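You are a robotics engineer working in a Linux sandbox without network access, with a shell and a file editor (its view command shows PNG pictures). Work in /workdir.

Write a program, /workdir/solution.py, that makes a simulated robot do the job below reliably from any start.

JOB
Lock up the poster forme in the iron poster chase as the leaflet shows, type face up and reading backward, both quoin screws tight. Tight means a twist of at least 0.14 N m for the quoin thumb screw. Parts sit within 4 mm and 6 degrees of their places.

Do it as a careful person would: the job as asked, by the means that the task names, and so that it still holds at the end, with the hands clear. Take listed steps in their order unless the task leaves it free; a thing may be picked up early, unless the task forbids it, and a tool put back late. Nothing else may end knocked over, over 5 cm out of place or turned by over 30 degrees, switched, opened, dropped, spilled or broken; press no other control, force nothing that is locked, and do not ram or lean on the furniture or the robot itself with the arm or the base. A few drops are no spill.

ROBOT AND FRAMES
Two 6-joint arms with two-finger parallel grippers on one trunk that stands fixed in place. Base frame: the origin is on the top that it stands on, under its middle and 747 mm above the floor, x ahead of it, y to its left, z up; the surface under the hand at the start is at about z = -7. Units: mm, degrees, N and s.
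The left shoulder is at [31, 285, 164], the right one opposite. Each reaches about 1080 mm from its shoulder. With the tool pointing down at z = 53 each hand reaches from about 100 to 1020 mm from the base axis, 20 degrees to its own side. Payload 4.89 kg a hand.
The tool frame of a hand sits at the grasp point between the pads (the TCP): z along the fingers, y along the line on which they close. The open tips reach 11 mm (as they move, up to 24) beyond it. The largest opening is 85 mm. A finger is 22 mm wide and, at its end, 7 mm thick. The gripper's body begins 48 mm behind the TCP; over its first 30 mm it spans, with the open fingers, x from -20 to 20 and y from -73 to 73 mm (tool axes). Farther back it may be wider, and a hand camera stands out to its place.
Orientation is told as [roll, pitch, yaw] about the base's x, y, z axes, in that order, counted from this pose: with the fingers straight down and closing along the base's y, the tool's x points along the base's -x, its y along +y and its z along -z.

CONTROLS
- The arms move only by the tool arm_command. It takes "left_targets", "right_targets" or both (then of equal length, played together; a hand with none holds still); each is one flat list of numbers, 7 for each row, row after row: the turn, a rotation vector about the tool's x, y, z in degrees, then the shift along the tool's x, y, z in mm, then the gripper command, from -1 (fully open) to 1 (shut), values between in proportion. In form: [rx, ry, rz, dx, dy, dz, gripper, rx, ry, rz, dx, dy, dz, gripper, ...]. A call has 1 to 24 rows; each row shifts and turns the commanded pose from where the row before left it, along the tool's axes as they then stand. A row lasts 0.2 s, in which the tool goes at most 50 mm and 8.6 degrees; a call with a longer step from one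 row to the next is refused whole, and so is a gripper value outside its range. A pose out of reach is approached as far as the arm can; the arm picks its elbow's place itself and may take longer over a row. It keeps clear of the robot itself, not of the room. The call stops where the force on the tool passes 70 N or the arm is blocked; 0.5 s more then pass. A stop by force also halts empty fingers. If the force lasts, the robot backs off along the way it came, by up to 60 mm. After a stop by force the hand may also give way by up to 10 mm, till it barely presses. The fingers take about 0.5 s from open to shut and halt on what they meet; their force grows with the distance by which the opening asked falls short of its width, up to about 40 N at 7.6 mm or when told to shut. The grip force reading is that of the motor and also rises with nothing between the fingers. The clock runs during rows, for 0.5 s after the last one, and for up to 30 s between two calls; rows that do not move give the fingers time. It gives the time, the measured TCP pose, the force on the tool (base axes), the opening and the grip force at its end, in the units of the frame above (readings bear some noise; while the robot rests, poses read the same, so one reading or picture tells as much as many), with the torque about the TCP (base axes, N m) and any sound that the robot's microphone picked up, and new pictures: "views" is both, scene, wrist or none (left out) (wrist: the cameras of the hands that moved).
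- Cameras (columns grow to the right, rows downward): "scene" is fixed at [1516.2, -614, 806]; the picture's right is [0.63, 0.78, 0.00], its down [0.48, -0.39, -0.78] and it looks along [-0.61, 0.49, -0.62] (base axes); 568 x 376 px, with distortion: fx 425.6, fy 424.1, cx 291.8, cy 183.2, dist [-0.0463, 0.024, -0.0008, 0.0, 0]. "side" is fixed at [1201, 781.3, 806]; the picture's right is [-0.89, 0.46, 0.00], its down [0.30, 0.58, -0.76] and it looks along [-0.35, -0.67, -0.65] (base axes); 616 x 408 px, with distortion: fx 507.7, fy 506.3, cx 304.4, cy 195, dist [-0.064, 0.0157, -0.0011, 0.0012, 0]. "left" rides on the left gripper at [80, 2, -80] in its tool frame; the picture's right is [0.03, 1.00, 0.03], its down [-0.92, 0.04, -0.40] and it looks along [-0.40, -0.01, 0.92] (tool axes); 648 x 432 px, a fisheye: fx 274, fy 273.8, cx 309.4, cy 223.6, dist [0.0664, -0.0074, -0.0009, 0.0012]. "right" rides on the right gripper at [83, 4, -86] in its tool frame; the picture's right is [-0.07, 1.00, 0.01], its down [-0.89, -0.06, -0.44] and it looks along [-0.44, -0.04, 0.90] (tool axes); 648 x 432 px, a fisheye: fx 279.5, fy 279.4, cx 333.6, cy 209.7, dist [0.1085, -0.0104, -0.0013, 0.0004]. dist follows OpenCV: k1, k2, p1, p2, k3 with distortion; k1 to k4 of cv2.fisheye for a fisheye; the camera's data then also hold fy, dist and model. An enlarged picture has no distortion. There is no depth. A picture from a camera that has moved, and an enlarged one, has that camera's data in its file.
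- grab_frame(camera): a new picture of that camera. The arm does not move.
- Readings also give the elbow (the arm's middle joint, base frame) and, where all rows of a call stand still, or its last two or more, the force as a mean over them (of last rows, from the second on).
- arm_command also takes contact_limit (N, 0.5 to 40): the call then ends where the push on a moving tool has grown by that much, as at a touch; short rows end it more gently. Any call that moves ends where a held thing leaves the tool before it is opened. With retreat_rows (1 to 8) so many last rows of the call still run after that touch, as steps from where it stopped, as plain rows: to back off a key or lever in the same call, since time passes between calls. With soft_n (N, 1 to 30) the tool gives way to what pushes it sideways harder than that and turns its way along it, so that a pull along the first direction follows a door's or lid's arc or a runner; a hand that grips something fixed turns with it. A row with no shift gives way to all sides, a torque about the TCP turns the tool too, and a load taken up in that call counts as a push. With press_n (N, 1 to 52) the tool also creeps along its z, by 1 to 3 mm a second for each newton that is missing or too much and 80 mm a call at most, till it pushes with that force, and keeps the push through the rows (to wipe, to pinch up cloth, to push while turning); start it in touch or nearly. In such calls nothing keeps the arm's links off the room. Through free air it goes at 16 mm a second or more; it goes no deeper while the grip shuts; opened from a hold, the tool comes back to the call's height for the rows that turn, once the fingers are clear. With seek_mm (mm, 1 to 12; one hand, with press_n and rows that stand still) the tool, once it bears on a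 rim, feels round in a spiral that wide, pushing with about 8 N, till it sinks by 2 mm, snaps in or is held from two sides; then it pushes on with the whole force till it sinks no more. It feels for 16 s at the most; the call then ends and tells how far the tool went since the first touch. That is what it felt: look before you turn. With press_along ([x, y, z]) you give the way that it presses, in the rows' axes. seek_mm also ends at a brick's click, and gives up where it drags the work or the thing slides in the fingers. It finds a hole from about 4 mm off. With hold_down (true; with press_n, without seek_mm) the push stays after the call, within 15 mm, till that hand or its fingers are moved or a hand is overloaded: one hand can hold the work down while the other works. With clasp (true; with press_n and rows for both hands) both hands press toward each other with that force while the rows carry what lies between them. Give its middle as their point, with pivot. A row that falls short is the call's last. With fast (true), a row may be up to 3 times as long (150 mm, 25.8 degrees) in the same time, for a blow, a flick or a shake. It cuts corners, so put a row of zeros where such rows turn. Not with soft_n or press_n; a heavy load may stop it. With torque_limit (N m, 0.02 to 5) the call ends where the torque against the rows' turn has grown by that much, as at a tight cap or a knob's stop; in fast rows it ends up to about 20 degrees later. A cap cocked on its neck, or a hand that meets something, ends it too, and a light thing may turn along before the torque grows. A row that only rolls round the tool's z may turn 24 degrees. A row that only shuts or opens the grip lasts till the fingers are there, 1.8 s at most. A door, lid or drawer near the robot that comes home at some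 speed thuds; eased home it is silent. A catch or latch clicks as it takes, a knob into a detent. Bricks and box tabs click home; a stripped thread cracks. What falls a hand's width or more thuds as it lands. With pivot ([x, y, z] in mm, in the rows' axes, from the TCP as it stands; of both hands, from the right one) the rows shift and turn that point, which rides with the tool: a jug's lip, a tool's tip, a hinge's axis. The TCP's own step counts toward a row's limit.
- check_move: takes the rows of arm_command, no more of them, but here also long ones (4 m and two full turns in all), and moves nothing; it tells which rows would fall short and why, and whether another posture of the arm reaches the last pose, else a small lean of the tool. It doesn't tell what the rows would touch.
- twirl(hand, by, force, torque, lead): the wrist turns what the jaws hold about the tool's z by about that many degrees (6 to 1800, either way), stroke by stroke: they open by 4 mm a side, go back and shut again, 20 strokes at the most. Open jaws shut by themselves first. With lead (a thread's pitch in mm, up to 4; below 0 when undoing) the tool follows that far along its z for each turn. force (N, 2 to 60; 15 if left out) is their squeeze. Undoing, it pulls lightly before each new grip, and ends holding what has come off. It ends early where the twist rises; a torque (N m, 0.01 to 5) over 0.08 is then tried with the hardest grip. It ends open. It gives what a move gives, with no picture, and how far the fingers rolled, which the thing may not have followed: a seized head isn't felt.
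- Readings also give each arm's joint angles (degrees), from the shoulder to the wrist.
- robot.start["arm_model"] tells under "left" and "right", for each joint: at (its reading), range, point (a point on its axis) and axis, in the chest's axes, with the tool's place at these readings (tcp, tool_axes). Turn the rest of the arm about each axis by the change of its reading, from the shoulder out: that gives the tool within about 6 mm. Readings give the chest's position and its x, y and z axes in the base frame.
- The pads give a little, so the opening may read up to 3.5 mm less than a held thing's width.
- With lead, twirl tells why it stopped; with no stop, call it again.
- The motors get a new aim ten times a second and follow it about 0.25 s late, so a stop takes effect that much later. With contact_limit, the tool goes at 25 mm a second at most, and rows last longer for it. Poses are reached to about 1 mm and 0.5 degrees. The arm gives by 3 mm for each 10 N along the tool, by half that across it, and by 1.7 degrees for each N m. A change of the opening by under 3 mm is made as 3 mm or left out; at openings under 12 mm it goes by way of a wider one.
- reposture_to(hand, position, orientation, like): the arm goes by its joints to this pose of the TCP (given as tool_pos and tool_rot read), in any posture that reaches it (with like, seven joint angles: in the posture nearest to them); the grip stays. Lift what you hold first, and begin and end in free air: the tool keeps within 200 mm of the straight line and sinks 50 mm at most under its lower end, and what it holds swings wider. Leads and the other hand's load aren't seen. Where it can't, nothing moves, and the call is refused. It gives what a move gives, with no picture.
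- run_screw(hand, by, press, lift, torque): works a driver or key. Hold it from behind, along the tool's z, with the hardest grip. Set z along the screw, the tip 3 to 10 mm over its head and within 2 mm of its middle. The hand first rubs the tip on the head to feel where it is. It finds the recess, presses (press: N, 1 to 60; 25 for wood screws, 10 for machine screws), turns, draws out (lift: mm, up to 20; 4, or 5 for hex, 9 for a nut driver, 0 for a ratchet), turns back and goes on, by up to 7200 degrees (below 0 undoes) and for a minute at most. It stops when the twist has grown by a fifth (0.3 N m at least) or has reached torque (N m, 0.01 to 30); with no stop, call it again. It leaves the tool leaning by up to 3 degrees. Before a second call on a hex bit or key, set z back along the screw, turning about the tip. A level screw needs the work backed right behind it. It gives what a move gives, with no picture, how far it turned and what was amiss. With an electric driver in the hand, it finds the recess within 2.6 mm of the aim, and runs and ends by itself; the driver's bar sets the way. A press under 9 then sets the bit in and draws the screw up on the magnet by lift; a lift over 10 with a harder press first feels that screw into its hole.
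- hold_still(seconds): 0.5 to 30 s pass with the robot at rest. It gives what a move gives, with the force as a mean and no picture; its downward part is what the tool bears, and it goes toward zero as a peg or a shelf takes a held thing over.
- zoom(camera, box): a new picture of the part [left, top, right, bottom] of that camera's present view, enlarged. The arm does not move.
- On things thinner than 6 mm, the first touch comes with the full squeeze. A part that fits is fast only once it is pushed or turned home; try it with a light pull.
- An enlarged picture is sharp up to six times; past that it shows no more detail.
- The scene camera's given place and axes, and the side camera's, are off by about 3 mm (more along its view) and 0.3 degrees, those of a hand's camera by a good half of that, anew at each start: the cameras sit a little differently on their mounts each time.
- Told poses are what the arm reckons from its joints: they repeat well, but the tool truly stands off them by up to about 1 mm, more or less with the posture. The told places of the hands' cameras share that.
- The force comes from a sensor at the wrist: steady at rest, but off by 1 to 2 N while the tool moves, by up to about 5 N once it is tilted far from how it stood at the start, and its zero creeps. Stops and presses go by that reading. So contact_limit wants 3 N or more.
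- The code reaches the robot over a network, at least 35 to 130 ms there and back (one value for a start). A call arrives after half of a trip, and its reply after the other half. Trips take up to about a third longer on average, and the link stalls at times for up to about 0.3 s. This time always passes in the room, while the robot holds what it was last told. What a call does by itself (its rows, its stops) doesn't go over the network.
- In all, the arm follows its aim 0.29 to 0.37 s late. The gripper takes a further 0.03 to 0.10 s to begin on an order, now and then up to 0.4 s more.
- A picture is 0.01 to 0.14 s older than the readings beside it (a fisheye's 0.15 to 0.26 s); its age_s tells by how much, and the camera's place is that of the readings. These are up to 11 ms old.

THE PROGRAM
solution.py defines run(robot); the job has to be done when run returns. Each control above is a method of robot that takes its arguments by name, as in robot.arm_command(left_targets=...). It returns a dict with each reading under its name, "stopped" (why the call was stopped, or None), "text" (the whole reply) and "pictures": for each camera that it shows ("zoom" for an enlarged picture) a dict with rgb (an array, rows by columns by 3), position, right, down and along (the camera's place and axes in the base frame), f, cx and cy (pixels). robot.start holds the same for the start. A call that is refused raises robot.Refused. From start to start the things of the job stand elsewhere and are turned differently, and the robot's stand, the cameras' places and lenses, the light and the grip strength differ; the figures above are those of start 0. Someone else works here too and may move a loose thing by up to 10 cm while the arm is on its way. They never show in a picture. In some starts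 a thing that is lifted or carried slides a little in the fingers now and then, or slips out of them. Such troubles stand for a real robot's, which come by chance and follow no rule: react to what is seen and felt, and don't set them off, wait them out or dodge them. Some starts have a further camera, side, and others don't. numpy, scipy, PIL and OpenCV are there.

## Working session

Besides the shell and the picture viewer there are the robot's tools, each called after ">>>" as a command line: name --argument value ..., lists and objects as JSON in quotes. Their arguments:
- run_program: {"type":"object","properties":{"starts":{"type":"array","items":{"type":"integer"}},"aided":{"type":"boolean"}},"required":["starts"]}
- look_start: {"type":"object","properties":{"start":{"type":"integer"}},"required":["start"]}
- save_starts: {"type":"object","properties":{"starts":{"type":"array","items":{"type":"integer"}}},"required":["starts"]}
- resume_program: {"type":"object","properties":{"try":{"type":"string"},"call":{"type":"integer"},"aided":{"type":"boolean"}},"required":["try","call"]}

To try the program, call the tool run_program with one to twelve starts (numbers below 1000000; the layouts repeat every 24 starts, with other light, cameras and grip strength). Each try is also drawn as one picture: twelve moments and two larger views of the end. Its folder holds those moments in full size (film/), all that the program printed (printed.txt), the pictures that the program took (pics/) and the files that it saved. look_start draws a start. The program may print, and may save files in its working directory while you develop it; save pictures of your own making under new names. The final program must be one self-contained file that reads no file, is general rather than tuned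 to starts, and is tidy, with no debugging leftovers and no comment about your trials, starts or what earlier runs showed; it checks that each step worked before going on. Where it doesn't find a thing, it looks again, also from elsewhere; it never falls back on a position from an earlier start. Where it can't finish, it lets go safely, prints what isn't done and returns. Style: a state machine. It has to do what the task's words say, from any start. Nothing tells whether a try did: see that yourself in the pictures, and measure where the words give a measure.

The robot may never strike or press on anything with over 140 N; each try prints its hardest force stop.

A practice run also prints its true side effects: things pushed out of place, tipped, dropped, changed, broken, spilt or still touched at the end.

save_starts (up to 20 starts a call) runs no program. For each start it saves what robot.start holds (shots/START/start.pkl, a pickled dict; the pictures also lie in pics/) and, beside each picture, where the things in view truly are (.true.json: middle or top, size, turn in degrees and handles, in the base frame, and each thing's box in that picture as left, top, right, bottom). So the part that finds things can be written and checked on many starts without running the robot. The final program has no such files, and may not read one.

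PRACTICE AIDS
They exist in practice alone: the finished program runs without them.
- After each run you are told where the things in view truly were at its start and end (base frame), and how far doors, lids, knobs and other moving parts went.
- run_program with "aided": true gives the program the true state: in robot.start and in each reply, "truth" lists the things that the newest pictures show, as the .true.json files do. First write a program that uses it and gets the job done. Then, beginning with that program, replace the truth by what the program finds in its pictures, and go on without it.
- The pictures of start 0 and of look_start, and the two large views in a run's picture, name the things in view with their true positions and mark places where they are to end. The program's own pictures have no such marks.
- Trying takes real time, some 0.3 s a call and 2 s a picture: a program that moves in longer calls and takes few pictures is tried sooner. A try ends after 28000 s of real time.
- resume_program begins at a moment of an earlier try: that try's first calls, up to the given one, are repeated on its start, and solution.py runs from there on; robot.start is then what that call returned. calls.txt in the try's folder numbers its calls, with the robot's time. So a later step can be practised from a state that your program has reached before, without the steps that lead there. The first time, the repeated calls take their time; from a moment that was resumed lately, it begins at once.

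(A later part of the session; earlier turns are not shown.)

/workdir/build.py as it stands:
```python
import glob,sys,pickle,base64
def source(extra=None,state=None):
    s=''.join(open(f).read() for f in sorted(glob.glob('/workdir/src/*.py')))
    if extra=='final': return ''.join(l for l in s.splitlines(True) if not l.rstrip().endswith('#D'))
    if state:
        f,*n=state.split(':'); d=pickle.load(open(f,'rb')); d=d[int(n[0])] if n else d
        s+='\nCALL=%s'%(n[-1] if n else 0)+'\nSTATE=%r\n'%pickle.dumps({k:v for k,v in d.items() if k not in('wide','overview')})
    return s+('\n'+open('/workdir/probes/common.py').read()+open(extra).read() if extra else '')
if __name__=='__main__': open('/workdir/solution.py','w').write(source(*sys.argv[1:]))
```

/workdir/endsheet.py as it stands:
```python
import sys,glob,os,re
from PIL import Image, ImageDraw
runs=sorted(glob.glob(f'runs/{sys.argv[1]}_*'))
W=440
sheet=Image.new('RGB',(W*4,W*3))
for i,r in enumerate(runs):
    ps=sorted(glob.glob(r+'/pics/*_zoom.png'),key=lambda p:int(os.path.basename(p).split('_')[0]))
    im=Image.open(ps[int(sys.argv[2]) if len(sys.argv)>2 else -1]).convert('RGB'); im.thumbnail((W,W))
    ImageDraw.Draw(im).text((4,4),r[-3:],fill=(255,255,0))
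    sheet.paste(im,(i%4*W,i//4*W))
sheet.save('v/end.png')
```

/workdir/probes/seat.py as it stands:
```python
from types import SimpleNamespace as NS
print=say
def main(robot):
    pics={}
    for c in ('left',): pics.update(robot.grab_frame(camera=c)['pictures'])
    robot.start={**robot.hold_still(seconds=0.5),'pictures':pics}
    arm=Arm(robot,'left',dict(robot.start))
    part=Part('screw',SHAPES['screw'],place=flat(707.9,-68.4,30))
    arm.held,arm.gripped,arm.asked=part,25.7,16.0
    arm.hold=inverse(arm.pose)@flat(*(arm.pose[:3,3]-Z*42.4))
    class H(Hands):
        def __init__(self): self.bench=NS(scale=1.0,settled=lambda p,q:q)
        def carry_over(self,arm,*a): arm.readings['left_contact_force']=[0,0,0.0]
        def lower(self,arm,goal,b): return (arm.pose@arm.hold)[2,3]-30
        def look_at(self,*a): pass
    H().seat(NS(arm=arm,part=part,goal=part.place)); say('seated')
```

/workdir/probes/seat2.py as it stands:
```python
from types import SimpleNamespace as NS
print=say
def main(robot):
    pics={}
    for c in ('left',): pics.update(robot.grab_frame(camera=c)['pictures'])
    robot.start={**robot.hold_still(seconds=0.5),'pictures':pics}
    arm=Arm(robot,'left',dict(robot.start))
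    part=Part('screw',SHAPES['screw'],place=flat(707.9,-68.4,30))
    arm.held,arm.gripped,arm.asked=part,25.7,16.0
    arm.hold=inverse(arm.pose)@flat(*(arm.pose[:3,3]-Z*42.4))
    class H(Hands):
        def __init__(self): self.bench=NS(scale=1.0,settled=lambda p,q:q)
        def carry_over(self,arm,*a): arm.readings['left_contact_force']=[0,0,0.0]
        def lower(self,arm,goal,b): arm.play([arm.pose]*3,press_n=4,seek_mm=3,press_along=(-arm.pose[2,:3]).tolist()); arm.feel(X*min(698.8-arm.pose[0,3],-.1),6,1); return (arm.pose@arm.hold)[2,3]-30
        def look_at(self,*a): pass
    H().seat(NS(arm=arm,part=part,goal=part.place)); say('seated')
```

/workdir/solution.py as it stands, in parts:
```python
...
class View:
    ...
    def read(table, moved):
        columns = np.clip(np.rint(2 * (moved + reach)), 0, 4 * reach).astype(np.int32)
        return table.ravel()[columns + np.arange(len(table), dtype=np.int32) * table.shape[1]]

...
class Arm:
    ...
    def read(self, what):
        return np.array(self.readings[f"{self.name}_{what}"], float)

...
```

>>> resume_program --try "057_start361" --call 755

```text
start 361: the program ran to its end; ended at 1111 s after 5 calls; force stops 0; side effects: none; picture: runs/063_start361/film.png
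truly, at the start (base frame, mm): poster letter p middle [766.0, -447.0, 5.0], turned -128.0 degrees; poster letter r middle [671.0, -424.0, 5.0], turned 149.0 degrees; poster letter i middle [584.0, -414.0, 5.0], turned 16.0 degrees; poster letter n middle [925.0, -373.0, 5.0], turned -164.0 degrees; poster letter t middle [871.0, -471.0, 5.0], turned -175.0 degrees; poster letter s middle [608.0, -338.0, 5.0], turned -81.0 degrees; poster letter a middle [767.0, -316.0, 5.0], turned 176.0 degrees; poster letter l middle [884.0, -215.0, 5.0], turned -127.0 degrees; poster letter e middle [837.0, -326.0, 5.0], turned -10.0 degrees; beech furniture stick middle [715.0, 73.0, 1.0], turned -94.0 degrees; beech furniture stick middle [765.0, 91.0, 1.0], turned -82.0 degrees; brass rule middle [711.0, -590.0, 5.0], turned -30.0 degrees; red side stick middle [662.0, 193.0, 1.0], turned 102.0 degrees; steel quoin middle [989.0, -84.0, 5.0], turned 120.0 degrees; steel quoin middle [654.0, 369.0, 5.0], turned 164.0 degrees; quoin thumb screw middle [868.0, -128.0, 7.0], turned -48.0 degrees
truly, at the end (base frame, mm): poster letter p middle [661.0, -111.0, 17.0], turned 86.0 degrees; poster letter r middle [658.0, -143.0, 17.0], turned 86.0 degrees; poster letter i middle [656.0, -168.0, 17.0], turned 86.0 degrees; poster letter n middle [655.0, -194.0, 17.0], turned 86.0 degrees; poster letter t middle [652.0, -226.0, 17.0], turned 86.0 degrees; poster letter s middle [725.0, -118.0, 17.0], turned 86.0 degrees; poster letter a middle [723.0, -157.0, 17.0], turned 86.0 degrees; poster letter l middle [720.0, -195.0, 17.0], turned 86.0 degrees; poster letter e middle [717.0, -229.0, 17.0], turned 86.0 degrees; beech furniture stick middle [757.0, -175.0, 14.0], turned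 -94.0 degrees; beech furniture stick middle [621.0, -165.0, 14.0], turned -94.0 degrees; brass rule middle [689.0, -170.0, 17.0], turned 86.0 degrees; red side stick middle [707.0, -89.0, 14.0], turned 176.0 degrees; steel quoin middle [707.0, -68.0, 18.0], turned 176.0 degrees; steel quoin middle [776.0, -177.0, 18.0], turned -94.0 degrees; quoin thumb screw middle [776.0, -177.0, 36.0], turned -42.0 degrees
  pressed {} 0.1 0.0 -7.9 F 0.6 -0.7 3.0
  sunk 0.1 0.0 -7.9
seated
```

```bash
cd /workdir && sed 's/def lower(self,arm,goal,b): return/def lower(self,arm,goal,b): arm.play([arm.pose]*3,press_n=4,seek_mm=3,press_along=(-arm.pose[2,:3]).tolist()); arm.feel(X*min(698.8-arm.pose[0,3],-.1),6,1); return/' probes/seat.py > probes/seat2.py; python build.py probes/seat2.py
```

```text
(no output)
```

>>> resume_program --try "057_start361" --call 755

```text
start 361: the program ran to its end; ended at 1136 s after 10 calls; force stops 0; side effects: none; picture: runs/064_start361/film.png
truly, at the start (base frame, mm): poster letter p middle [766.0, -447.0, 5.0], turned -128.0 degrees; poster letter r middle [671.0, -424.0, 5.0], turned 149.0 degrees; poster letter i middle [584.0, -414.0, 5.0], turned 16.0 degrees; poster letter n middle [925.0, -373.0, 5.0], turned -164.0 degrees; poster letter t middle [871.0, -471.0, 5.0], turned -175.0 degrees; poster letter s middle [608.0, -338.0, 5.0], turned -81.0 degrees; poster letter a middle [767.0, -316.0, 5.0], turned 176.0 degrees; poster letter l middle [884.0, -215.0, 5.0], turned -127.0 degrees; poster letter e middle [837.0, -326.0, 5.0], turned -10.0 degrees; beech furniture stick middle [715.0, 73.0, 1.0], turned -94.0 degrees; beech furniture stick middle [765.0, 91.0, 1.0], turned -82.0 degrees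; brass rule middle [711.0, -590.0, 5.0], turned -30.0 degrees; red side stick middle [662.0, 193.0, 1.0], turned 102.0 degrees; steel quoin middle [989.0, -84.0, 5.0], turned 120.0 degrees; steel quoin middle [654.0, 369.0, 5.0], turned 164.0 degrees; quoin thumb screw middle [868.0, -128.0, 7.0], turned -48.0 degrees
truly, at the end (base frame, mm): poster letter p middle [661.0, -111.0, 17.0], turned 86.0 degrees; poster letter r middle [658.0, -143.0, 17.0], turned 86.0 degrees; poster letter i middle [656.0, -168.0, 17.0], turned 86.0 degrees; poster letter n middle [655.0, -194.0, 17.0], turned 86.0 degrees; poster letter t middle [652.0, -226.0, 17.0], turned 86.0 degrees; poster letter s middle [725.0, -118.0, 17.0], turned 86.0 degrees; poster letter a middle [723.0, -157.0, 17.0], turned 86.0 degrees; poster letter l middle [720.0, -195.0, 17.0], turned 86.0 degrees; poster letter e middle [717.0, -229.0, 17.0], turned 86.0 degrees; beech furniture stick middle [757.0, -175.0, 14.0], turned -94.0 degrees; beech furniture stick middle [621.0, -165.0, 14.0], turned -94.0 degrees; brass rule middle [689.0, -170.0, 17.0], turned 86.0 degrees; red side stick middle [707.0, -89.0, 14.0], turned 176.0 degrees; steel quoin middle [707.0, -68.0, 18.0], turned 176.0 degrees; steel quoin middle [776.0, -177.0, 18.0], turned -94.0 degrees; quoin thumb screw middle [776.0, -177.0, 36.0], turned -42.0 degrees
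  sunk -7.4 -0.4 -8.0
  pulled 0.0 0.4 -9.0 -0.4 -7.9
  pulled 0.0 -2.1 -9.0 -0.4 -7.9
  pressed {} 0.1 -0.3 -8.0 F -1.1 0.0 3.5
seated
```

```bash
cd /workdir && cp solution_056_backup.txt solution.py
```

```text
(no output)
```

```bash
cd /workdir && python build.py final && python -c "import ast;ast.parse(open('solution.py').read())" && wc solution.py && awk 'length>120' solution.py | head; grep -n "print(\|pickle\|open(\|#D" solution.py; diff solution_056_backup.txt solution.py
```

```text
  2837  17993 146252 solution.py
2476:                print(f"Setback: {setback}.")
2832:        print(f"Not done: {'; '.join(undone)}." if undone else "The forme is locked up.")
2306a2307,2316
>         def sunk():
>             return (arm.pose @ arm.hold - part.place)[:3, 3]
> 
>         def press(rows=10, **options):
>             arm.play([arm.pose] * rows, press_n=4, press_along=(-arm.pose[2, :3]).tolist(), **options)
> 
>         def resists_pull():
>             arm.slide(Z * 1.5)
>             return arm.force[2] < bare - 1.5
> 
2308a2319
>         bare = arm.force[2]
2310,2313c2321,2328
<             arm.play([arm.pose] * 3, press_n=4, seek_mm=3, press_along=(-arm.pose[2, :3]).tolist())
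<         sunk = carry(inverse(part.place), (arm.pose @ arm.hold)[:3, 3])
<         if not -11 < sunk[2] < -4.5 or norm(sunk[:2]) > 6:
<             raise Setback("the screw did not enter its hole")
---
>             press()
>         if sunk()[2] > -5:
>             press(3, seek_mm=3)
>         if not -11 < sunk()[2] < -4.5 or norm(sunk()[:2]) > 6:
>             if not any(resists_pull() for _ in range(6)):
>                 raise Setback("the screw did not enter its hole")
>             arm.feel(sunk() * [-1, -1, 0] + 2 * Z, 6, 1.0)  # takes back the quoin, which has come along
>             press()
```

>>> run_program --starts '[361,367,368,369,370,371,372,373,374,377,381,385]'

```text
start 361: the program ran to its end; ended at 1660 s after 922 calls; force stops 0; side effects: none; picture: runs/065_start361/film.png
truly, at the start (base frame, mm): poster letter p middle [766.0, -447.0, 5.0], turned -128.0 degrees; poster letter r middle [671.0, -424.0, 5.0], turned 149.0 degrees; poster letter i middle [584.0, -414.0, 5.0], turned 16.0 degrees; poster letter n middle [925.0, -373.0, 5.0], turned -164.0 degrees; poster letter t middle [871.0, -471.0, 5.0], turned -175.0 degrees; poster letter s middle [608.0, -338.0, 5.0], turned -81.0 degrees; poster letter a middle [767.0, -316.0, 5.0], turned 176.0 degrees; poster letter l middle [884.0, -215.0, 5.0], turned -127.0 degrees; poster letter e middle [837.0, -326.0, 5.0], turned -10.0 degrees; beech furniture stick middle [715.0, 73.0, 1.0], turned -94.0 degrees; beech furniture stick middle [765.0, 91.0, 1.0], turned -82.0 degrees; brass rule middle [711.0, -590.0, 5.0], turned -30.0 degrees; red side stick middle [662.0, 193.0, 1.0], turned 102.0 degrees; steel quoin middle [989.0, -84.0, 5.0], turned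 120.0 degrees; steel quoin middle [654.0, 369.0, 5.0], turned 164.0 degrees; quoin thumb screw middle [868.0, -128.0, 7.0], turned -48.0 degrees
truly, at the end (base frame, mm): poster letter p middle [661.0, -110.0, 17.0], turned 86.0 degrees; poster letter r middle [658.0, -143.0, 17.0], turned 86.0 degrees; poster letter i middle [656.0, -168.0, 17.0], turned 86.0 degrees; poster letter n middle [655.0, -194.0, 17.0], turned 86.0 degrees; poster letter t middle [652.0, -227.0, 17.0], turned 86.0 degrees; poster letter s middle [725.0, -118.0, 17.0], turned 86.0 degrees; poster letter a middle [723.0, -157.0, 17.0], turned 86.0 degrees; poster letter l middle [720.0, -195.0, 17.0], turned 86.0 degrees; poster letter e middle [717.0, -229.0, 17.0], turned 86.0 degrees; beech furniture stick middle [756.0, -175.0, 14.0], turned -94.0 degrees; beech furniture stick middle [621.0, -165.0, 14.0], turned -94.0 degrees; brass rule middle [689.0, -170.0, 17.0], turned 86.0 degrees; red side stick middle [706.0, -88.0, 14.0], turned 175.0 degrees; steel quoin middle [708.0, -69.0, 18.0], turned 175.0 degrees; steel quoin middle [777.0, -177.0, 18.0], turned -95.0 degrees; quoin thumb screw middle [777.0, -177.0, 30.0], turned -22.0 degrees
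Setback: the beech stick does not lie as it was thought to.
The forme is locked up.

start 367: the program ran to its end; ended at 1967 s after 1030 calls; force stops 0; side effects: none; picture: runs/065_start367/film.png
truly, at the start (base frame, mm): poster letter p middle [968.0, -447.0, 3.0], turned 77.0 degrees; poster letter r middle [892.0, -274.0, 3.0], turned 71.0 degrees; poster letter i middle [940.0, -205.0, 3.0], turned 146.0 degrees; poster letter n middle [795.0, -358.0, 3.0], turned -83.0 degrees; poster letter t middle [756.0, -434.0, 3.0], turned -68.0 degrees; poster letter s middle [733.0, -304.0, 3.0], turned 141.0 degrees; poster letter a middle [853.0, -526.0, 3.0], turned 74.0 degrees; poster letter l middle [974.0, -358.0, 3.0], turned -88.0 degrees; poster letter e middle [901.0, -380.0, 3.0], turned -95.0 degrees; beech furniture stick middle [971.0, 286.0, -1.0], turned -156.0 degrees; beech furniture stick middle [722.0, -510.0, -1.0], turned -16.0 degrees; brass rule middle [849.0, 136.0, 3.0], turned -82.0 degrees; red side stick middle [864.0, 431.0, -1.0], turned 165.0 degrees; steel quoin middle [1052.0, -31.0, 3.0], turned 27.0 degrees; steel quoin middle [707.0, 149.0, 3.0], turned 92.0 degrees; quoin thumb screw middle [908.0, 224.0, 4.0], turned -166.0 degrees
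truly, at the end (base frame, mm): poster letter p middle [751.0, -50.0, 14.0], turned 86.0 degrees; poster letter r middle [749.0, -79.0, 14.0], turned 86.0 degrees; poster letter i middle [747.0, -101.0, 14.0], turned -94.0 degrees; poster letter n middle [745.0, -125.0, 14.0], turned 86.0 degrees; poster letter t middle [743.0, -154.0, 14.0], turned 86.0 degrees; poster letter s middle [810.0, -56.0, 14.0], turned 86.0 degrees; poster letter a middle [807.0, -92.0, 14.0], turned 86.0 degrees; poster letter l middle [804.0, -125.0, 14.0], turned 86.0 degrees; poster letter e middle [802.0, -156.0, 14.0], turned 85.0 degrees; beech furniture stick middle [838.0, -108.0, 11.0], turned -95.0 degrees; beech furniture stick middle [716.0, -99.0, 11.0], turned 86.0 degrees; brass rule middle [777.0, -103.0, 14.0], turned -94.0 degrees; red side stick middle [793.0, -30.0, 11.0], turned 176.0 degrees; steel quoin middle [856.0, -110.0, 14.0], turned -96.0 degrees; steel quoin middle [793.0, -12.0, 14.0], turned -5.0 degrees; quoin thumb screw middle [793.0, -12.0, 25.0], turned 6.0 degrees
Setback: the screw is not where it was.
The forme is locked up.

start 368: the program ran to its end; ended at 1959 s after 1057 calls; force stops 0; side effects: none; picture: runs/065_start368/film.png
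truly, at the start (base frame, mm): poster letter p middle [949.0, -258.0, 5.0], turned 172.0 degrees; poster letter r middle [715.0, -261.0, 5.0], turned 31.0 degrees; poster letter i middle [813.0, -298.0, 5.0], turned -108.0 degrees; poster letter n middle [952.0, 9.0, 5.0], turned 62.0 degrees; poster letter t middle [1020.0, -399.0, 5.0], turned 84.0 degrees; poster letter s middle [1009.0, -181.0, 5.0], turned 135.0 degrees; poster letter a middle [790.0, -235.0, 5.0], turned 157.0 degrees; poster letter l middle [875.0, -359.0, 5.0], turned 96.0 degrees; poster letter e middle [713.0, -396.0, 5.0], turned -179.0 degrees; beech furniture stick middle [757.0, 209.0, 1.0], turned -99.0 degrees; beech furniture stick middle [803.0, 231.0, 1.0], turned 93.0 degrees; brass rule middle [874.0, -509.0, 5.0], turned 169.0 degrees; red side stick middle [686.0, 190.0, 1.0], turned 101.0 degrees; steel quoin middle [986.0, 186.0, 5.0], turned 151.0 degrees; steel quoin middle [967.0, 321.0, 5.0], turned 32.0 degrees; quoin thumb screw middle [765.0, 482.0, 7.0], turned -37.0 degrees
truly, at the end (base frame, mm): poster letter p middle [735.0, 11.0, 16.0], turned 92.0 degrees; poster letter r middle [737.0, -19.0, 16.0], turned 92.0 degrees; poster letter i middle [737.0, -43.0, 16.0], turned -88.0 degrees; poster letter n middle [738.0, -67.0, 16.0], turned 92.0 degrees; poster letter t middle [739.0, -96.0, 16.0], turned 92.0 degrees; poster letter s middle [795.0, 9.0, 16.0], turned 92.0 degrees; poster letter a middle [796.0, -26.0, 16.0], turned 92.0 degrees; poster letter l middle [798.0, -60.0, 16.0], turned 92.0 degrees; poster letter e middle [799.0, -92.0, 16.0], turned 92.0 degrees; beech furniture stick middle [829.0, -39.0, 13.0], turned 92.0 degrees; beech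 furniture stick middle [705.0, -44.0, 13.0], turned -88.0 degrees; brass rule middle [767.0, -42.0, 16.0], turned -88.0 degrees; red side stick middle [776.0, 34.0, 13.0], turned -178.0 degrees; steel quoin middle [848.0, -39.0, 17.0], turned 91.0 degrees; steel quoin middle [773.0, 52.0, 17.0], turned -179.0 degrees; quoin thumb screw middle [848.0, -39.0, 28.0], turned 95.0 degrees
The forme is locked up.

start 369: the program ran to its end; ended at 1883 s after 890 calls; force stops 0; side effects: none; picture: runs/065_start369/film.png
truly, at the start (base frame, mm): poster letter p middle [340.0, -228.0, 7.0], turned 91.0 degrees; poster letter r middle [204.0, -398.0, 7.0], turned 176.0 degrees; poster letter i middle [304.0, -334.0, 7.0], turned -1.0 degrees; poster letter n middle [509.0, -456.0, 7.0], turned -139.0 degrees; poster letter t middle [246.0, -296.0, 7.0], turned 11.0 degrees; poster letter s middle [227.0, -196.0, 7.0], turned -74.0 degrees; poster letter a middle [385.0, -305.0, 7.0], turned -173.0 degrees; poster letter l middle [388.0, -433.0, 7.0], turned 102.0 degrees; poster letter e middle [390.0, -159.0, 7.0], turned -58.0 degrees; beech furniture stick middle [971.0, -325.0, 3.0], turned -17.0 degrees; beech furniture stick middle [655.0, -469.0, 3.0], turned -71.0 degrees; brass rule middle [819.0, -319.0, 7.0], turned 19.0 degrees; red side stick middle [845.0, -126.0, 3.0], turned 4.0 degrees; steel quoin middle [881.0, -411.0, 7.0], turned 169.0 degrees; steel quoin middle [108.0, -284.0, 7.0], turned -35.0 degrees; quoin thumb screw middle [769.0, -172.0, 9.0], turned 133.0 degrees
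truly, at the end (base frame, mm): poster letter p middle [597.0, -198.0, 18.0], turned 4.0 degrees; poster letter r middle [569.0, -200.0, 18.0], turned 4.0 degrees; poster letter i middle [547.0, -202.0, 18.0], turned 4.0 degrees; poster letter n middle [524.0, -203.0, 18.0], turned 4.0 degrees; poster letter t middle [495.0, -205.0, 18.0], turned 4.0 degrees; poster letter s middle [599.0, -255.0, 18.0], turned 4.0 degrees; poster letter a middle [564.0, -258.0, 18.0], turned 4.0 degrees; poster letter l middle [532.0, -260.0, 18.0], turned 4.0 degrees; poster letter e middle [501.0, -262.0, 18.0], turned 4.0 degrees; beech furniture stick middle [545.0, -171.0, 15.0], turned 4.0 degrees; beech furniture stick middle [553.0, -290.0, 15.0], turned 4.0 degrees; brass rule middle [549.0, -230.0, 18.0], turned 4.0 degrees; red side stick middle [623.0, -236.0, 15.0], turned 93.0 degrees; steel quoin middle [554.0, -308.0, 18.0], turned -177.0 degrees; steel quoin middle [640.0, -236.0, 18.0], turned -87.0 degrees; quoin thumb screw middle [640.0, -236.0, 29.0], turned -157.0 degrees
Setback: the screw is out of reach.
Setback: the fingers met something behind the side stick.
Setback: there is no room round the side stick.
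Setback: there is no room round the side stick.
Setback: the screw does not lie as it was thought to.
Setback: the screw does not lie as it was thought to.
The forme is locked up.

start 370: the program ran to its end; ended at 1624 s after 850 calls; force stops 0; side effects: none; picture: runs/065_start370/film.png
truly, at the start (base frame, mm): poster letter p middle [740.0, -526.0, 10.0], turned -71.0 degrees; poster letter r middle [637.0, -303.0, 10.0], turned 91.0 degrees; poster letter i middle [667.0, -375.0, 10.0], turned 61.0 degrees; poster letter n middle [743.0, -316.0, 10.0], turned -91.0 degrees; poster letter t middle [805.0, -429.0, 10.0], turned -1.0 degrees; poster letter s middle [654.0, -198.0, 10.0], turned -92.0 degrees; poster letter a middle [729.0, -231.0, 10.0], turned -137.0 degrees; poster letter l middle [965.0, -207.0, 10.0], turned -2.0 degrees; poster letter e middle [639.0, -487.0, 10.0], turned -88.0 degrees; beech furniture stick middle [843.0, 476.0, 6.0], turned -32.0 degrees; beech furniture stick middle [759.0, 185.0, 6.0], turned 82.0 degrees; brass rule middle [988.0, 15.0, 10.0], turned 65.0 degrees; red side stick middle [688.0, 224.0, 6.0], turned 75.0 degrees; steel quoin middle [960.0, 206.0, 10.0], turned 24.0 degrees; steel quoin middle [889.0, -432.0, 10.0], turned 100.0 degrees; quoin thumb screw middle [926.0, 57.0, 11.0], turned -29.0 degrees
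truly, at the end (base frame, mm): poster letter p middle [711.0, 6.0, 22.0], turned 83.0 degrees; poster letter r middle [707.0, -27.0, 22.0], turned 83.0 degrees; poster letter i middle [704.0, -52.0, 22.0], turned 83.0 degrees; poster letter n middle [701.0, -78.0, 22.0], turned 83.0 degrees; poster letter t middle [697.0, -111.0, 22.0], turned 83.0 degrees; poster letter s middle [776.0, -5.0, 22.0], turned 83.0 degrees; poster letter a middle [771.0, -44.0, 22.0], turned 83.0 degrees; poster letter l middle [767.0, -82.0, 22.0], turned 83.0 degrees; poster letter e middle [763.0, -116.0, 22.0], turned 83.0 degrees; beech furniture stick middle [805.0, -64.0, 18.0], turned -97.0 degrees; beech furniture stick middle [669.0, -48.0, 18.0], turned 83.0 degrees; brass rule middle [737.0, -56.0, 22.0], turned 83.0 degrees; red side stick middle [759.0, 27.0, 18.0], turned -8.0 degrees; steel quoin middle [760.0, 46.0, 23.0], turned -8.0 degrees; steel quoin middle [826.0, -67.0, 23.0], turned -98.0 degrees; quoin thumb screw middle [760.0, 46.0, 35.0], turned -63.0 degrees
Setback: the letter N does not lie as it was thought to.
Setback: the letter L is not where it was.
The forme is locked up.

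start 371: the program ran to its end; ended at 2196 s after 1063 calls; force stops 0; side effects: none; picture: runs/065_start371/film.png
truly, at the start (base frame, mm): poster letter p middle [683.0, -612.0, 2.0], turned 57.0 degrees; poster letter r middle [849.0, -421.0, 2.0], turned 150.0 degrees; poster letter i middle [1073.0, -326.0, 2.0], turned -16.0 degrees; poster letter n middle [748.0, -485.0, 2.0], turned 90.0 degrees; poster letter t middle [819.0, -314.0, 2.0], turned 170.0 degrees; poster letter s middle [952.0, -126.0, 2.0], turned -137.0 degrees; poster letter a middle [943.0, -360.0, 2.0], turned 74.0 degrees; poster letter l middle [985.0, -197.0, 2.0], turned 78.0 degrees; poster letter e middle [734.0, -380.0, 2.0], turned 144.0 degrees; beech furniture stick middle [920.0, 368.0, -1.0], turned -126.0 degrees; beech furniture stick middle [957.0, 56.0, -1.0], turned -160.0 degrees; brass rule middle [797.0, 117.0, 2.0], turned 89.0 degrees; red side stick middle [737.0, 248.0, -1.0], turned -84.0 degrees; steel quoin middle [946.0, 179.0, 3.0], turned -24.0 degrees; steel quoin middle [871.0, -531.0, 3.0], turned 173.0 degrees; quoin thumb screw middle [743.0, 84.0, 4.0], turned 124.0 degrees
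truly, at the end (base frame, mm): poster letter p middle [742.0, -78.0, 14.0], turned 88.0 degrees; poster letter r middle [742.0, -108.0, 14.0], turned 88.0 degrees; poster letter i middle [741.0, -131.0, 14.0], turned -92.0 degrees; poster letter n middle [740.0, -155.0, 14.0], turned 88.0 degrees; poster letter t middle [739.0, -185.0, 14.0], turned 88.0 degrees; poster letter s middle [803.0, -82.0, 14.0], turned 88.0 degrees; poster letter a middle [801.0, -119.0, 14.0], turned 88.0 degrees; poster letter l middle [800.0, -153.0, 14.0], turned 88.0 degrees; poster letter e middle [799.0, -185.0, 14.0], turned 88.0 degrees; beech furniture stick middle [708.0, -130.0, 10.0], turned -92.0 degrees; beech furniture stick middle [834.0, -134.0, 10.0], turned 88.0 degrees; brass rule middle [771.0, -132.0, 14.0], turned 88.0 degrees; red side stick middle [784.0, -56.0, 10.0], turned -2.0 degrees; steel quoin middle [785.0, -38.0, 14.0], turned -2.0 degrees; steel quoin middle [853.0, -135.0, 14.0], turned -93.0 degrees; quoin thumb screw middle [853.0, -135.0, 26.0], turned -24.0 degrees
Setback: the letter I is not where it was.
The forme is locked up.

start 372: the program ran to its end; ended at 1970 s after 1036 calls; force stops 0; side effects: none; picture: runs/065_start372/film.png
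truly, at the start (base frame, mm): poster letter p middle [682.0, -136.0, 5.0], turned -136.0 degrees; poster letter r middle [966.0, -192.0, 5.0], turned 152.0 degrees; poster letter i middle [769.0, -133.0, 5.0], turned 114.0 degrees; poster letter n middle [861.0, -150.0, 5.0], turned -114.0 degrees; poster letter t middle [953.0, 109.0, 5.0], turned -97.0 degrees; poster letter s middle [757.0, -335.0, 5.0], turned 77.0 degrees; poster letter a middle [685.0, -328.0, 5.0], turned -164.0 degrees; poster letter l middle [780.0, -238.0, 5.0], turned 35.0 degrees; poster letter e middle [1046.0, -246.0, 5.0], turned 8.0 degrees; beech furniture stick middle [814.0, 558.0, 1.0], turned -10.0 degrees; beech furniture stick middle [771.0, 250.0, 1.0], turned 29.0 degrees; brass rule middle [952.0, 12.0, 5.0], turned 123.0 degrees; red side stick middle [727.0, -470.0, 1.0], turned 141.0 degrees; steel quoin middle [970.0, 270.0, 5.0], turned -107.0 degrees; steel quoin middle [690.0, 277.0, 5.0], turned 75.0 degrees; quoin thumb screw middle [692.0, 421.0, 6.0], turned 94.0 degrees
truly, at the end (base frame, mm): poster letter p middle [728.0, 57.0, 17.0], turned 88.0 degrees; poster letter r middle [727.0, 26.0, 17.0], turned 88.0 degrees; poster letter i middle [726.0, 1.0, 17.0], turned 88.0 degrees; poster letter n middle [725.0, -24.0, 17.0], turned 88.0 degrees; poster letter t middle [724.0, -56.0, 17.0], turned 88.0 degrees; poster letter s middle [791.0, 53.0, 17.0], turned 88.0 degrees; poster letter a middle [790.0, 14.0, 17.0], turned 88.0 degrees; poster letter l middle [789.0, -22.0, 17.0], turned 88.0 degrees; poster letter e middle [788.0, -56.0, 17.0], turned 88.0 degrees; beech furniture stick middle [824.0, -2.0, 13.0], turned -92.0 degrees; beech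 furniture stick middle [691.0, 2.0, 13.0], turned 88.0 degrees; brass rule middle [758.0, 0.0, 17.0], turned 88.0 degrees; red side stick middle [772.0, 81.0, 13.0], turned -2.0 degrees; steel quoin middle [844.0, -2.0, 17.0], turned -93.0 degrees; steel quoin middle [770.0, 100.0, 17.0], turned -3.0 degrees; quoin thumb screw middle [844.0, -2.0, 29.0], turned 5.0 degrees
The forme is locked up.

start 373: the program ran to its end; ended at 2122 s after 1093 calls; force stops 0; side effects: none; picture: runs/065_start373/film.png
truly, at the start (base frame, mm): poster letter p middle [855.0, -563.0, 7.0], turned 129.0 degrees; poster letter r middle [741.0, -281.0, 7.0], turned 124.0 degrees; poster letter i middle [672.0, -278.0, 7.0], turned 166.0 degrees; poster letter n middle [880.0, -357.0, 7.0], turned 96.0 degrees; poster letter t middle [952.0, -412.0, 7.0], turned -13.0 degrees; poster letter s middle [814.0, -236.0, 7.0], turned -6.0 degrees; poster letter a middle [951.0, -171.0, 7.0], turned -148.0 degrees; poster letter l middle [923.0, -285.0, 7.0], turned -49.0 degrees; poster letter e middle [973.0, -66.0, 7.0], turned -44.0 degrees; beech furniture stick middle [702.0, 409.0, 4.0], turned -93.0 degrees; beech furniture stick middle [698.0, 212.0, 4.0], turned 102.0 degrees; brass rule middle [932.0, 432.0, 7.0], turned -76.0 degrees; red side stick middle [1028.0, 105.0, 4.0], turned -70.0 degrees; steel quoin middle [874.0, 214.0, 8.0], turned 88.0 degrees; steel quoin middle [773.0, -433.0, 8.0], turned -170.0 degrees; quoin thumb screw middle [741.0, 104.0, 9.0], turned -145.0 degrees
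truly, at the end (base frame, mm): poster letter p middle [736.0, 2.0, 19.0], turned 91.0 degrees; poster letter r middle [737.0, -29.0, 19.0], turned 91.0 degrees; poster letter i middle [738.0, -53.0, 19.0], turned -89.0 degrees; poster letter n middle [738.0, -77.0, 19.0], turned 91.0 degrees; poster letter t middle [739.0, -108.0, 19.0], turned 91.0 degrees; poster letter s middle [798.0, 1.0, 19.0], turned 91.0 degrees; poster letter a middle [799.0, -36.0, 19.0], turned 91.0 degrees; poster letter l middle [800.0, -71.0, 19.0], turned 91.0 degrees; poster letter e middle [801.0, -104.0, 19.0], turned 91.0 degrees; beech furniture stick middle [704.0, -53.0, 16.0], turned -89.0 degrees; beech furniture stick middle [833.0, -50.0, 16.0], turned -89.0 degrees; brass rule middle [769.0, -52.0, 19.0], turned -89.0 degrees; red side stick middle [777.0, 27.0, 16.0], turned -179.0 degrees; steel quoin middle [775.0, 46.0, 20.0], turned -180.0 degrees; steel quoin middle [853.0, -50.0, 20.0], turned 90.0 degrees; quoin thumb screw middle [775.0, 46.0, 31.0], turned 90.0 degrees
Setback: the letter N does not lie as it was thought to.
The forme is locked up.

start 374: the program ran to its end; ended at 2123 s after 1069 calls; force stops 0; side effects: none; picture: runs/065_start374/film.png
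truly, at the start (base frame, mm): poster letter p middle [661.0, -225.0, 7.0], turned -35.0 degrees; poster letter r middle [760.0, -462.0, 7.0], turned -154.0 degrees; poster letter i middle [836.0, -372.0, 7.0], turned -48.0 degrees; poster letter n middle [732.0, -253.0, 7.0], turned -18.0 degrees; poster letter t middle [828.0, -231.0, 7.0], turned -31.0 degrees; poster letter s middle [954.0, -60.0, 7.0], turned 92.0 degrees; poster letter a middle [694.0, -326.0, 7.0], turned 79.0 degrees; poster letter l middle [837.0, -508.0, 7.0], turned 38.0 degrees; poster letter e middle [1002.0, -202.0, 7.0], turned -43.0 degrees; beech furniture stick middle [941.0, 42.0, 3.0], turned -58.0 degrees; beech furniture stick middle [701.0, 419.0, 3.0], turned 50.0 degrees; brass rule middle [787.0, 206.0, 7.0], turned 119.0 degrees; red side stick middle [709.0, 187.0, 3.0], turned -87.0 degrees; steel quoin middle [982.0, 162.0, 7.0], turned 0.0 degrees; steel quoin middle [679.0, -506.0, 7.0], turned 91.0 degrees; quoin thumb screw middle [665.0, 308.0, 9.0], turned -171.0 degrees
truly, at the end (base frame, mm): poster letter p middle [712.0, -16.0, 19.0], turned 88.0 degrees; poster letter r middle [711.0, -46.0, 19.0], turned 88.0 degrees; poster letter i middle [711.0, -70.0, 19.0], turned 88.0 degrees; poster letter n middle [710.0, -94.0, 19.0], turned 88.0 degrees; poster letter t middle [709.0, -125.0, 19.0], turned 88.0 degrees; poster letter s middle [774.0, -20.0, 19.0], turned 88.0 degrees; poster letter a middle [773.0, -57.0, 19.0], turned 88.0 degrees; poster letter l middle [772.0, -92.0, 19.0], turned 88.0 degrees; poster letter e middle [771.0, -125.0, 19.0], turned 88.0 degrees; beech furniture stick middle [806.0, -73.0, 15.0], turned -92.0 degrees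; beech furniture stick middle [677.0, -69.0, 15.0], turned 88.0 degrees; brass rule middle [742.0, -71.0, 19.0], turned 88.0 degrees; red side stick middle [755.0, 8.0, 15.0], turned 177.0 degrees; steel quoin middle [755.0, 26.0, 19.0], turned 177.0 degrees; steel quoin middle [825.0, -73.0, 19.0], turned -93.0 degrees; quoin thumb screw middle [755.0, 26.0, 31.0], turned -49.0 degrees
The forme is locked up.

start 377: the program ran to its end; ended at 1813 s after 903 calls; force stops 0; side effects: none; picture: runs/065_start377/film.png
truly, at the start (base frame, mm): poster letter p middle [933.0, -464.0, 2.0], turned -50.0 degrees; poster letter r middle [975.0, -354.0, 2.0], turned -25.0 degrees; poster letter i middle [982.0, -160.0, 2.0], turned -161.0 degrees; poster letter n middle [858.0, -360.0, 2.0], turned 134.0 degrees; poster letter t middle [782.0, -603.0, 2.0], turned -127.0 degrees; poster letter s middle [674.0, -423.0, 2.0], turned -136.0 degrees; poster letter a middle [740.0, -314.0, 2.0], turned 16.0 degrees; poster letter l middle [664.0, -331.0, 2.0], turned -24.0 degrees; poster letter e middle [785.0, -457.0, 2.0], turned -63.0 degrees; beech furniture stick middle [938.0, 180.0, -1.0], turned 72.0 degrees; beech furniture stick middle [1021.0, 2.0, -1.0], turned -124.0 degrees; brass rule middle [709.0, 126.0, 2.0], turned 107.0 degrees; red side stick middle [649.0, 134.0, -1.0], turned 89.0 degrees; steel quoin middle [827.0, 111.0, 3.0], turned 84.0 degrees; steel quoin middle [743.0, -517.0, 3.0], turned 179.0 degrees; quoin thumb screw middle [961.0, 376.0, 4.0], turned 42.0 degrees
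truly, at the end (base frame, mm): poster letter p middle [700.0, -79.0, 15.0], turned 89.0 degrees; poster letter r middle [699.0, -112.0, 15.0], turned 89.0 degrees; poster letter i middle [699.0, -137.0, 15.0], turned -91.0 degrees; poster letter n middle [699.0, -163.0, 15.0], turned 89.0 degrees; poster letter t middle [698.0, -196.0, 15.0], turned 89.0 degrees; poster letter s middle [765.0, -82.0, 15.0], turned 89.0 degrees; poster letter a middle [765.0, -121.0, 15.0], turned 89.0 degrees; poster letter l middle [765.0, -159.0, 15.0], turned 89.0 degrees; poster letter e middle [764.0, -194.0, 15.0], turned 89.0 degrees; beech furniture stick middle [664.0, -136.0, 11.0], turned 89.0 degrees; beech furniture stick middle [800.0, -138.0, 11.0], turned -91.0 degrees; brass rule middle [732.0, -137.0, 15.0], turned 89.0 degrees; red side stick middle [744.0, -53.0, 11.0], turned 179.0 degrees; steel quoin middle [745.0, -33.0, 16.0], turned 179.0 degrees; steel quoin middle [821.0, -138.0, 16.0], turned -91.0 degrees; quoin thumb screw middle [821.0, -138.0, 28.0], turned 44.0 degrees
Setback: the side stick has slipped out of the jaws.
Setback: the side stick has slipped out of the jaws.
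The forme is locked up.

start 381: the program ran to its end; ended at 3287 s after 1602 calls; force stops 0; side effects: none; picture: runs/065_start381/film.png
truly, at the start (base frame, mm): poster letter p middle [1072.0, -89.0, 6.0], turned -85.0 degrees; poster letter r middle [755.0, -176.0, 6.0], turned 26.0 degrees; poster letter i middle [999.0, -101.0, 6.0], turned 68.0 degrees; poster letter n middle [739.0, -435.0, 6.0], turned 49.0 degrees; poster letter t middle [911.0, -373.0, 6.0], turned -62.0 degrees; poster letter s middle [950.0, -33.0, 6.0], turned 70.0 degrees; poster letter a middle [786.0, -84.0, 6.0], turned -99.0 degrees; poster letter l middle [906.0, -111.0, 6.0], turned 139.0 degrees; poster letter e middle [729.0, -270.0, 6.0], turned 74.0 degrees; beech furniture stick middle [759.0, 356.0, 2.0], turned -89.0 degrees; beech furniture stick middle [974.0, 78.0, 2.0], turned -85.0 degrees; brass rule middle [802.0, 285.0, 6.0], turned 87.0 degrees; red side stick middle [697.0, 464.0, 2.0], turned 98.0 degrees; steel quoin middle [877.0, 294.0, 6.0], turned -93.0 degrees; steel quoin middle [841.0, -283.0, 6.0], turned -34.0 degrees; quoin thumb screw middle [847.0, 393.0, 7.0], turned -158.0 degrees
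truly, at the end (base frame, mm): poster letter p middle [745.0, 106.0, 17.0], turned 92.0 degrees; poster letter r middle [746.0, 77.0, 17.0], turned 92.0 degrees; poster letter i middle [746.0, 55.0, 17.0], turned -88.0 degrees; poster letter n middle [747.0, 32.0, 17.0], turned 92.0 degrees; poster letter t middle [748.0, 3.0, 17.0], turned 92.0 degrees; poster letter s middle [802.0, 105.0, 17.0], turned 92.0 degrees; poster letter a middle [803.0, 70.0, 17.0], turned 92.0 degrees; poster letter l middle [804.0, 37.0, 17.0], turned 92.0 degrees; poster letter e middle [805.0, 7.0, 17.0], turned 92.0 degrees; beech furniture stick middle [715.0, 54.0, 13.0], turned -88.0 degrees; beech furniture stick middle [834.0, 58.0, 13.0], turned 92.0 degrees; brass rule middle [775.0, 56.0, 17.0], turned -88.0 degrees; red side stick middle [782.0, 129.0, 13.0], turned 2.0 degrees; steel quoin middle [853.0, 58.0, 17.0], turned 91.0 degrees; steel quoin middle [782.0, 146.0, 17.0], turned -179.0 degrees; quoin thumb screw middle [853.0, 58.0, 28.0], turned 78.0 degrees
Setback: the letter N does not lie as it was thought to.
The forme is locked up.

start 385: the program ran to its end; ended at 1771 s after 930 calls; force stops 0; side effects: none; picture: runs/065_start385/film.png
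truly, at the start (base frame, mm): poster letter p middle [766.0, -447.0, 5.0], turned -128.0 degrees; poster letter r middle [671.0, -424.0, 5.0], turned 149.0 degrees; poster letter i middle [584.0, -414.0, 5.0], turned 16.0 degrees; poster letter n middle [925.0, -373.0, 5.0], turned -164.0 degrees; poster letter t middle [871.0, -471.0, 5.0], turned -175.0 degrees; poster letter s middle [608.0, -338.0, 5.0], turned -81.0 degrees; poster letter a middle [767.0, -316.0, 5.0], turned 176.0 degrees; poster letter l middle [884.0, -215.0, 5.0], turned -127.0 degrees; poster letter e middle [837.0, -326.0, 5.0], turned -10.0 degrees; beech furniture stick middle [715.0, 73.0, 1.0], turned -94.0 degrees; beech furniture stick middle [765.0, 91.0, 1.0], turned -82.0 degrees; brass rule middle [711.0, -590.0, 5.0], turned -30.0 degrees; red side stick middle [662.0, 193.0, 1.0], turned 102.0 degrees; steel quoin middle [989.0, -84.0, 5.0], turned 120.0 degrees; steel quoin middle [654.0, 369.0, 5.0], turned 164.0 degrees; quoin thumb screw middle [868.0, -128.0, 7.0], turned -48.0 degrees
truly, at the end (base frame, mm): poster letter p middle [661.0, -111.0, 17.0], turned 86.0 degrees; poster letter r middle [658.0, -143.0, 17.0], turned 86.0 degrees; poster letter i middle [656.0, -168.0, 17.0], turned 86.0 degrees; poster letter n middle [655.0, -194.0, 17.0], turned 86.0 degrees; poster letter t middle [652.0, -226.0, 17.0], turned 86.0 degrees; poster letter s middle [725.0, -118.0, 17.0], turned 86.0 degrees; poster letter a middle [723.0, -157.0, 17.0], turned 86.0 degrees; poster letter l middle [720.0, -195.0, 17.0], turned 86.0 degrees; poster letter e middle [717.0, -229.0, 17.0], turned 86.0 degrees; beech furniture stick middle [757.0, -175.0, 14.0], turned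 86.0 degrees; beech furniture stick middle [621.0, -165.0, 14.0], turned -94.0 degrees; brass rule middle [689.0, -170.0, 17.0], turned 86.0 degrees; red side stick middle [708.0, -88.0, 14.0], turned -5.0 degrees; steel quoin middle [710.0, -69.0, 18.0], turned 175.0 degrees; steel quoin middle [777.0, -177.0, 18.0], turned -95.0 degrees; quoin thumb screw middle [777.0, -177.0, 30.0], turned -22.0 degrees
Setback: the letter N does not lie as it was thought to.
Setback: the letter E is not where it was.
Setback: the letter S has slipped out of the jaws.
Setback: the quoin has slipped out of the jaws.
The forme is locked up.
```

```bash
cd /workdir && python endsheet.py 065 && cmp solution.py runs/065_start385/solution.py && echo "solution.py is the file that was run"
```

```text
solution.py is the file that was run
```

View /workdir/v/end.png

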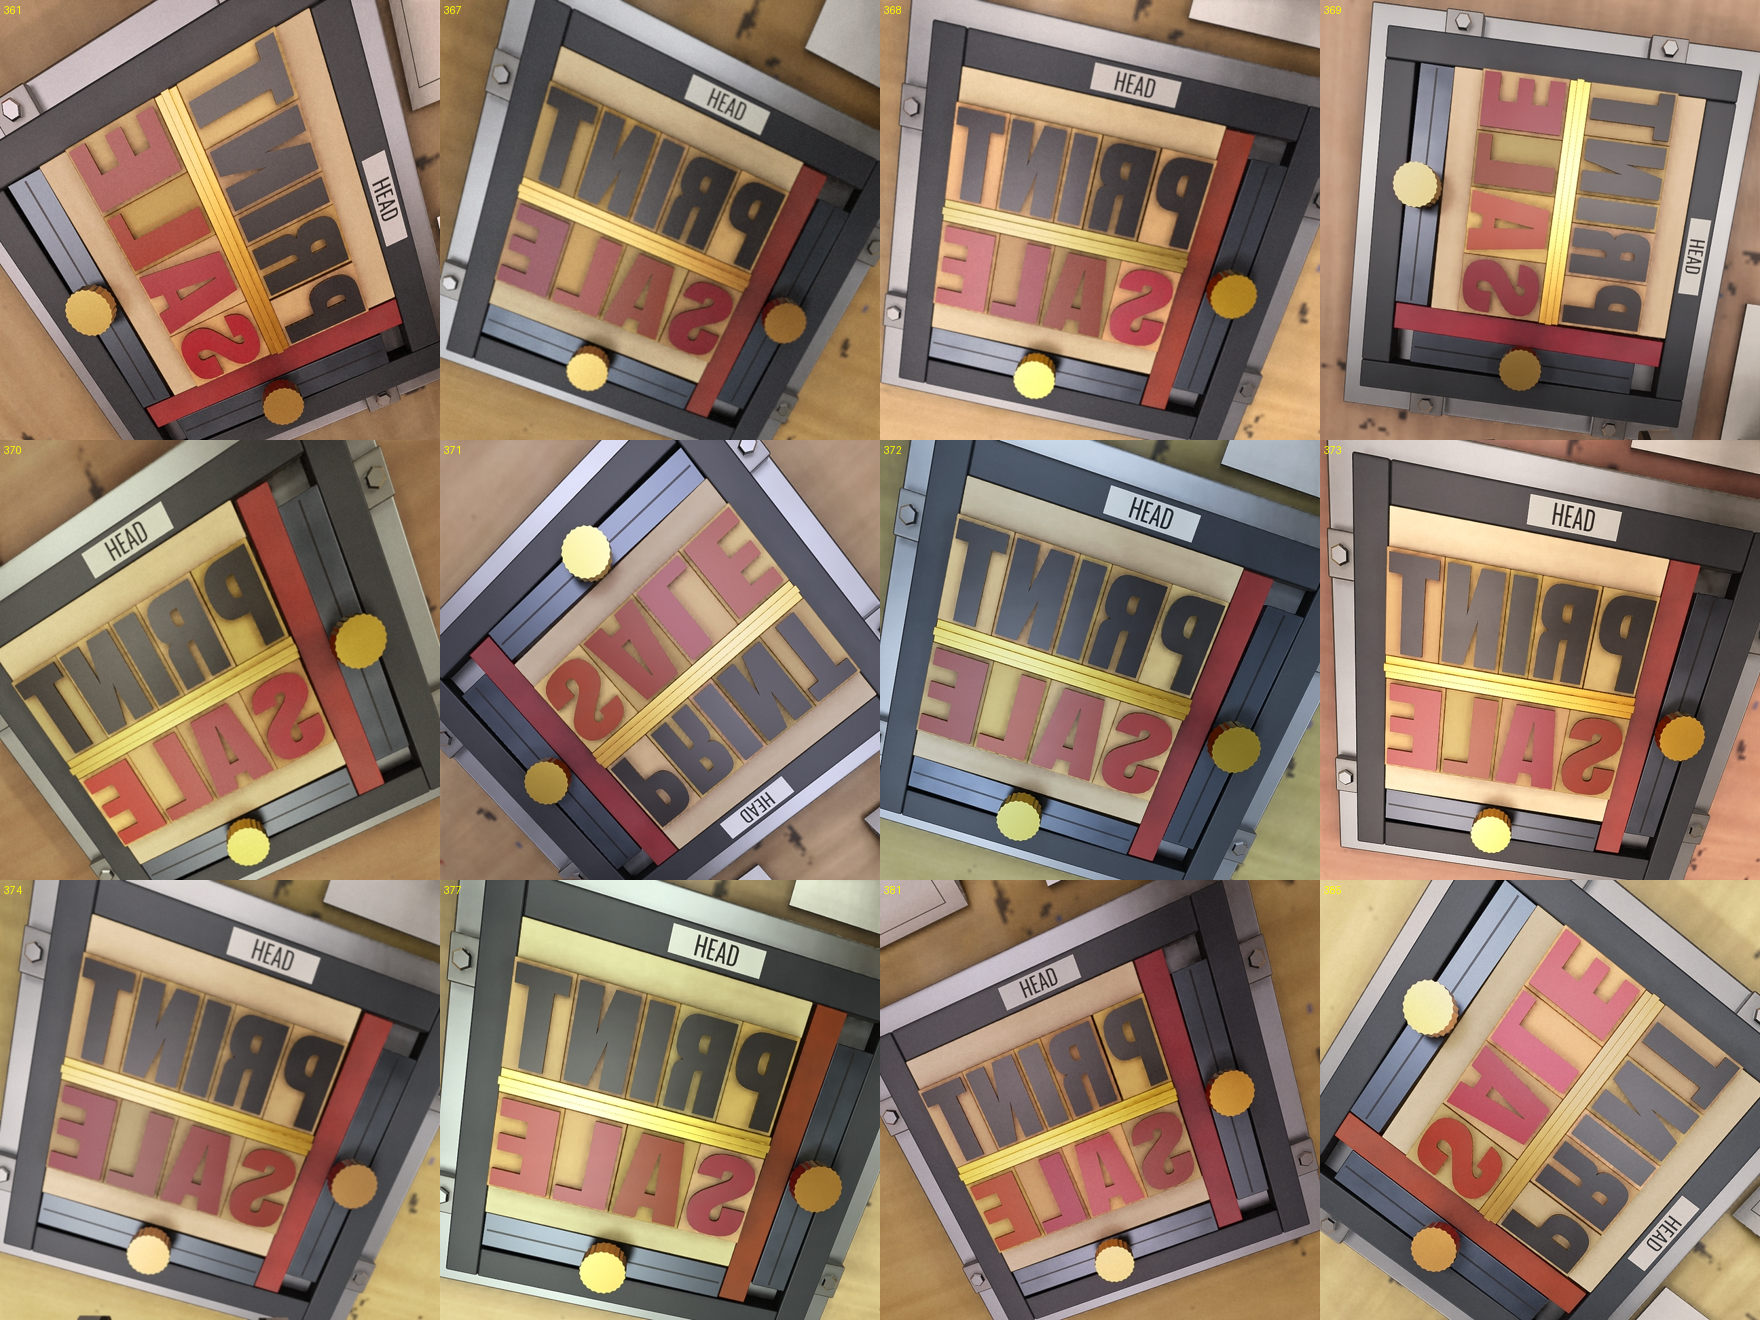

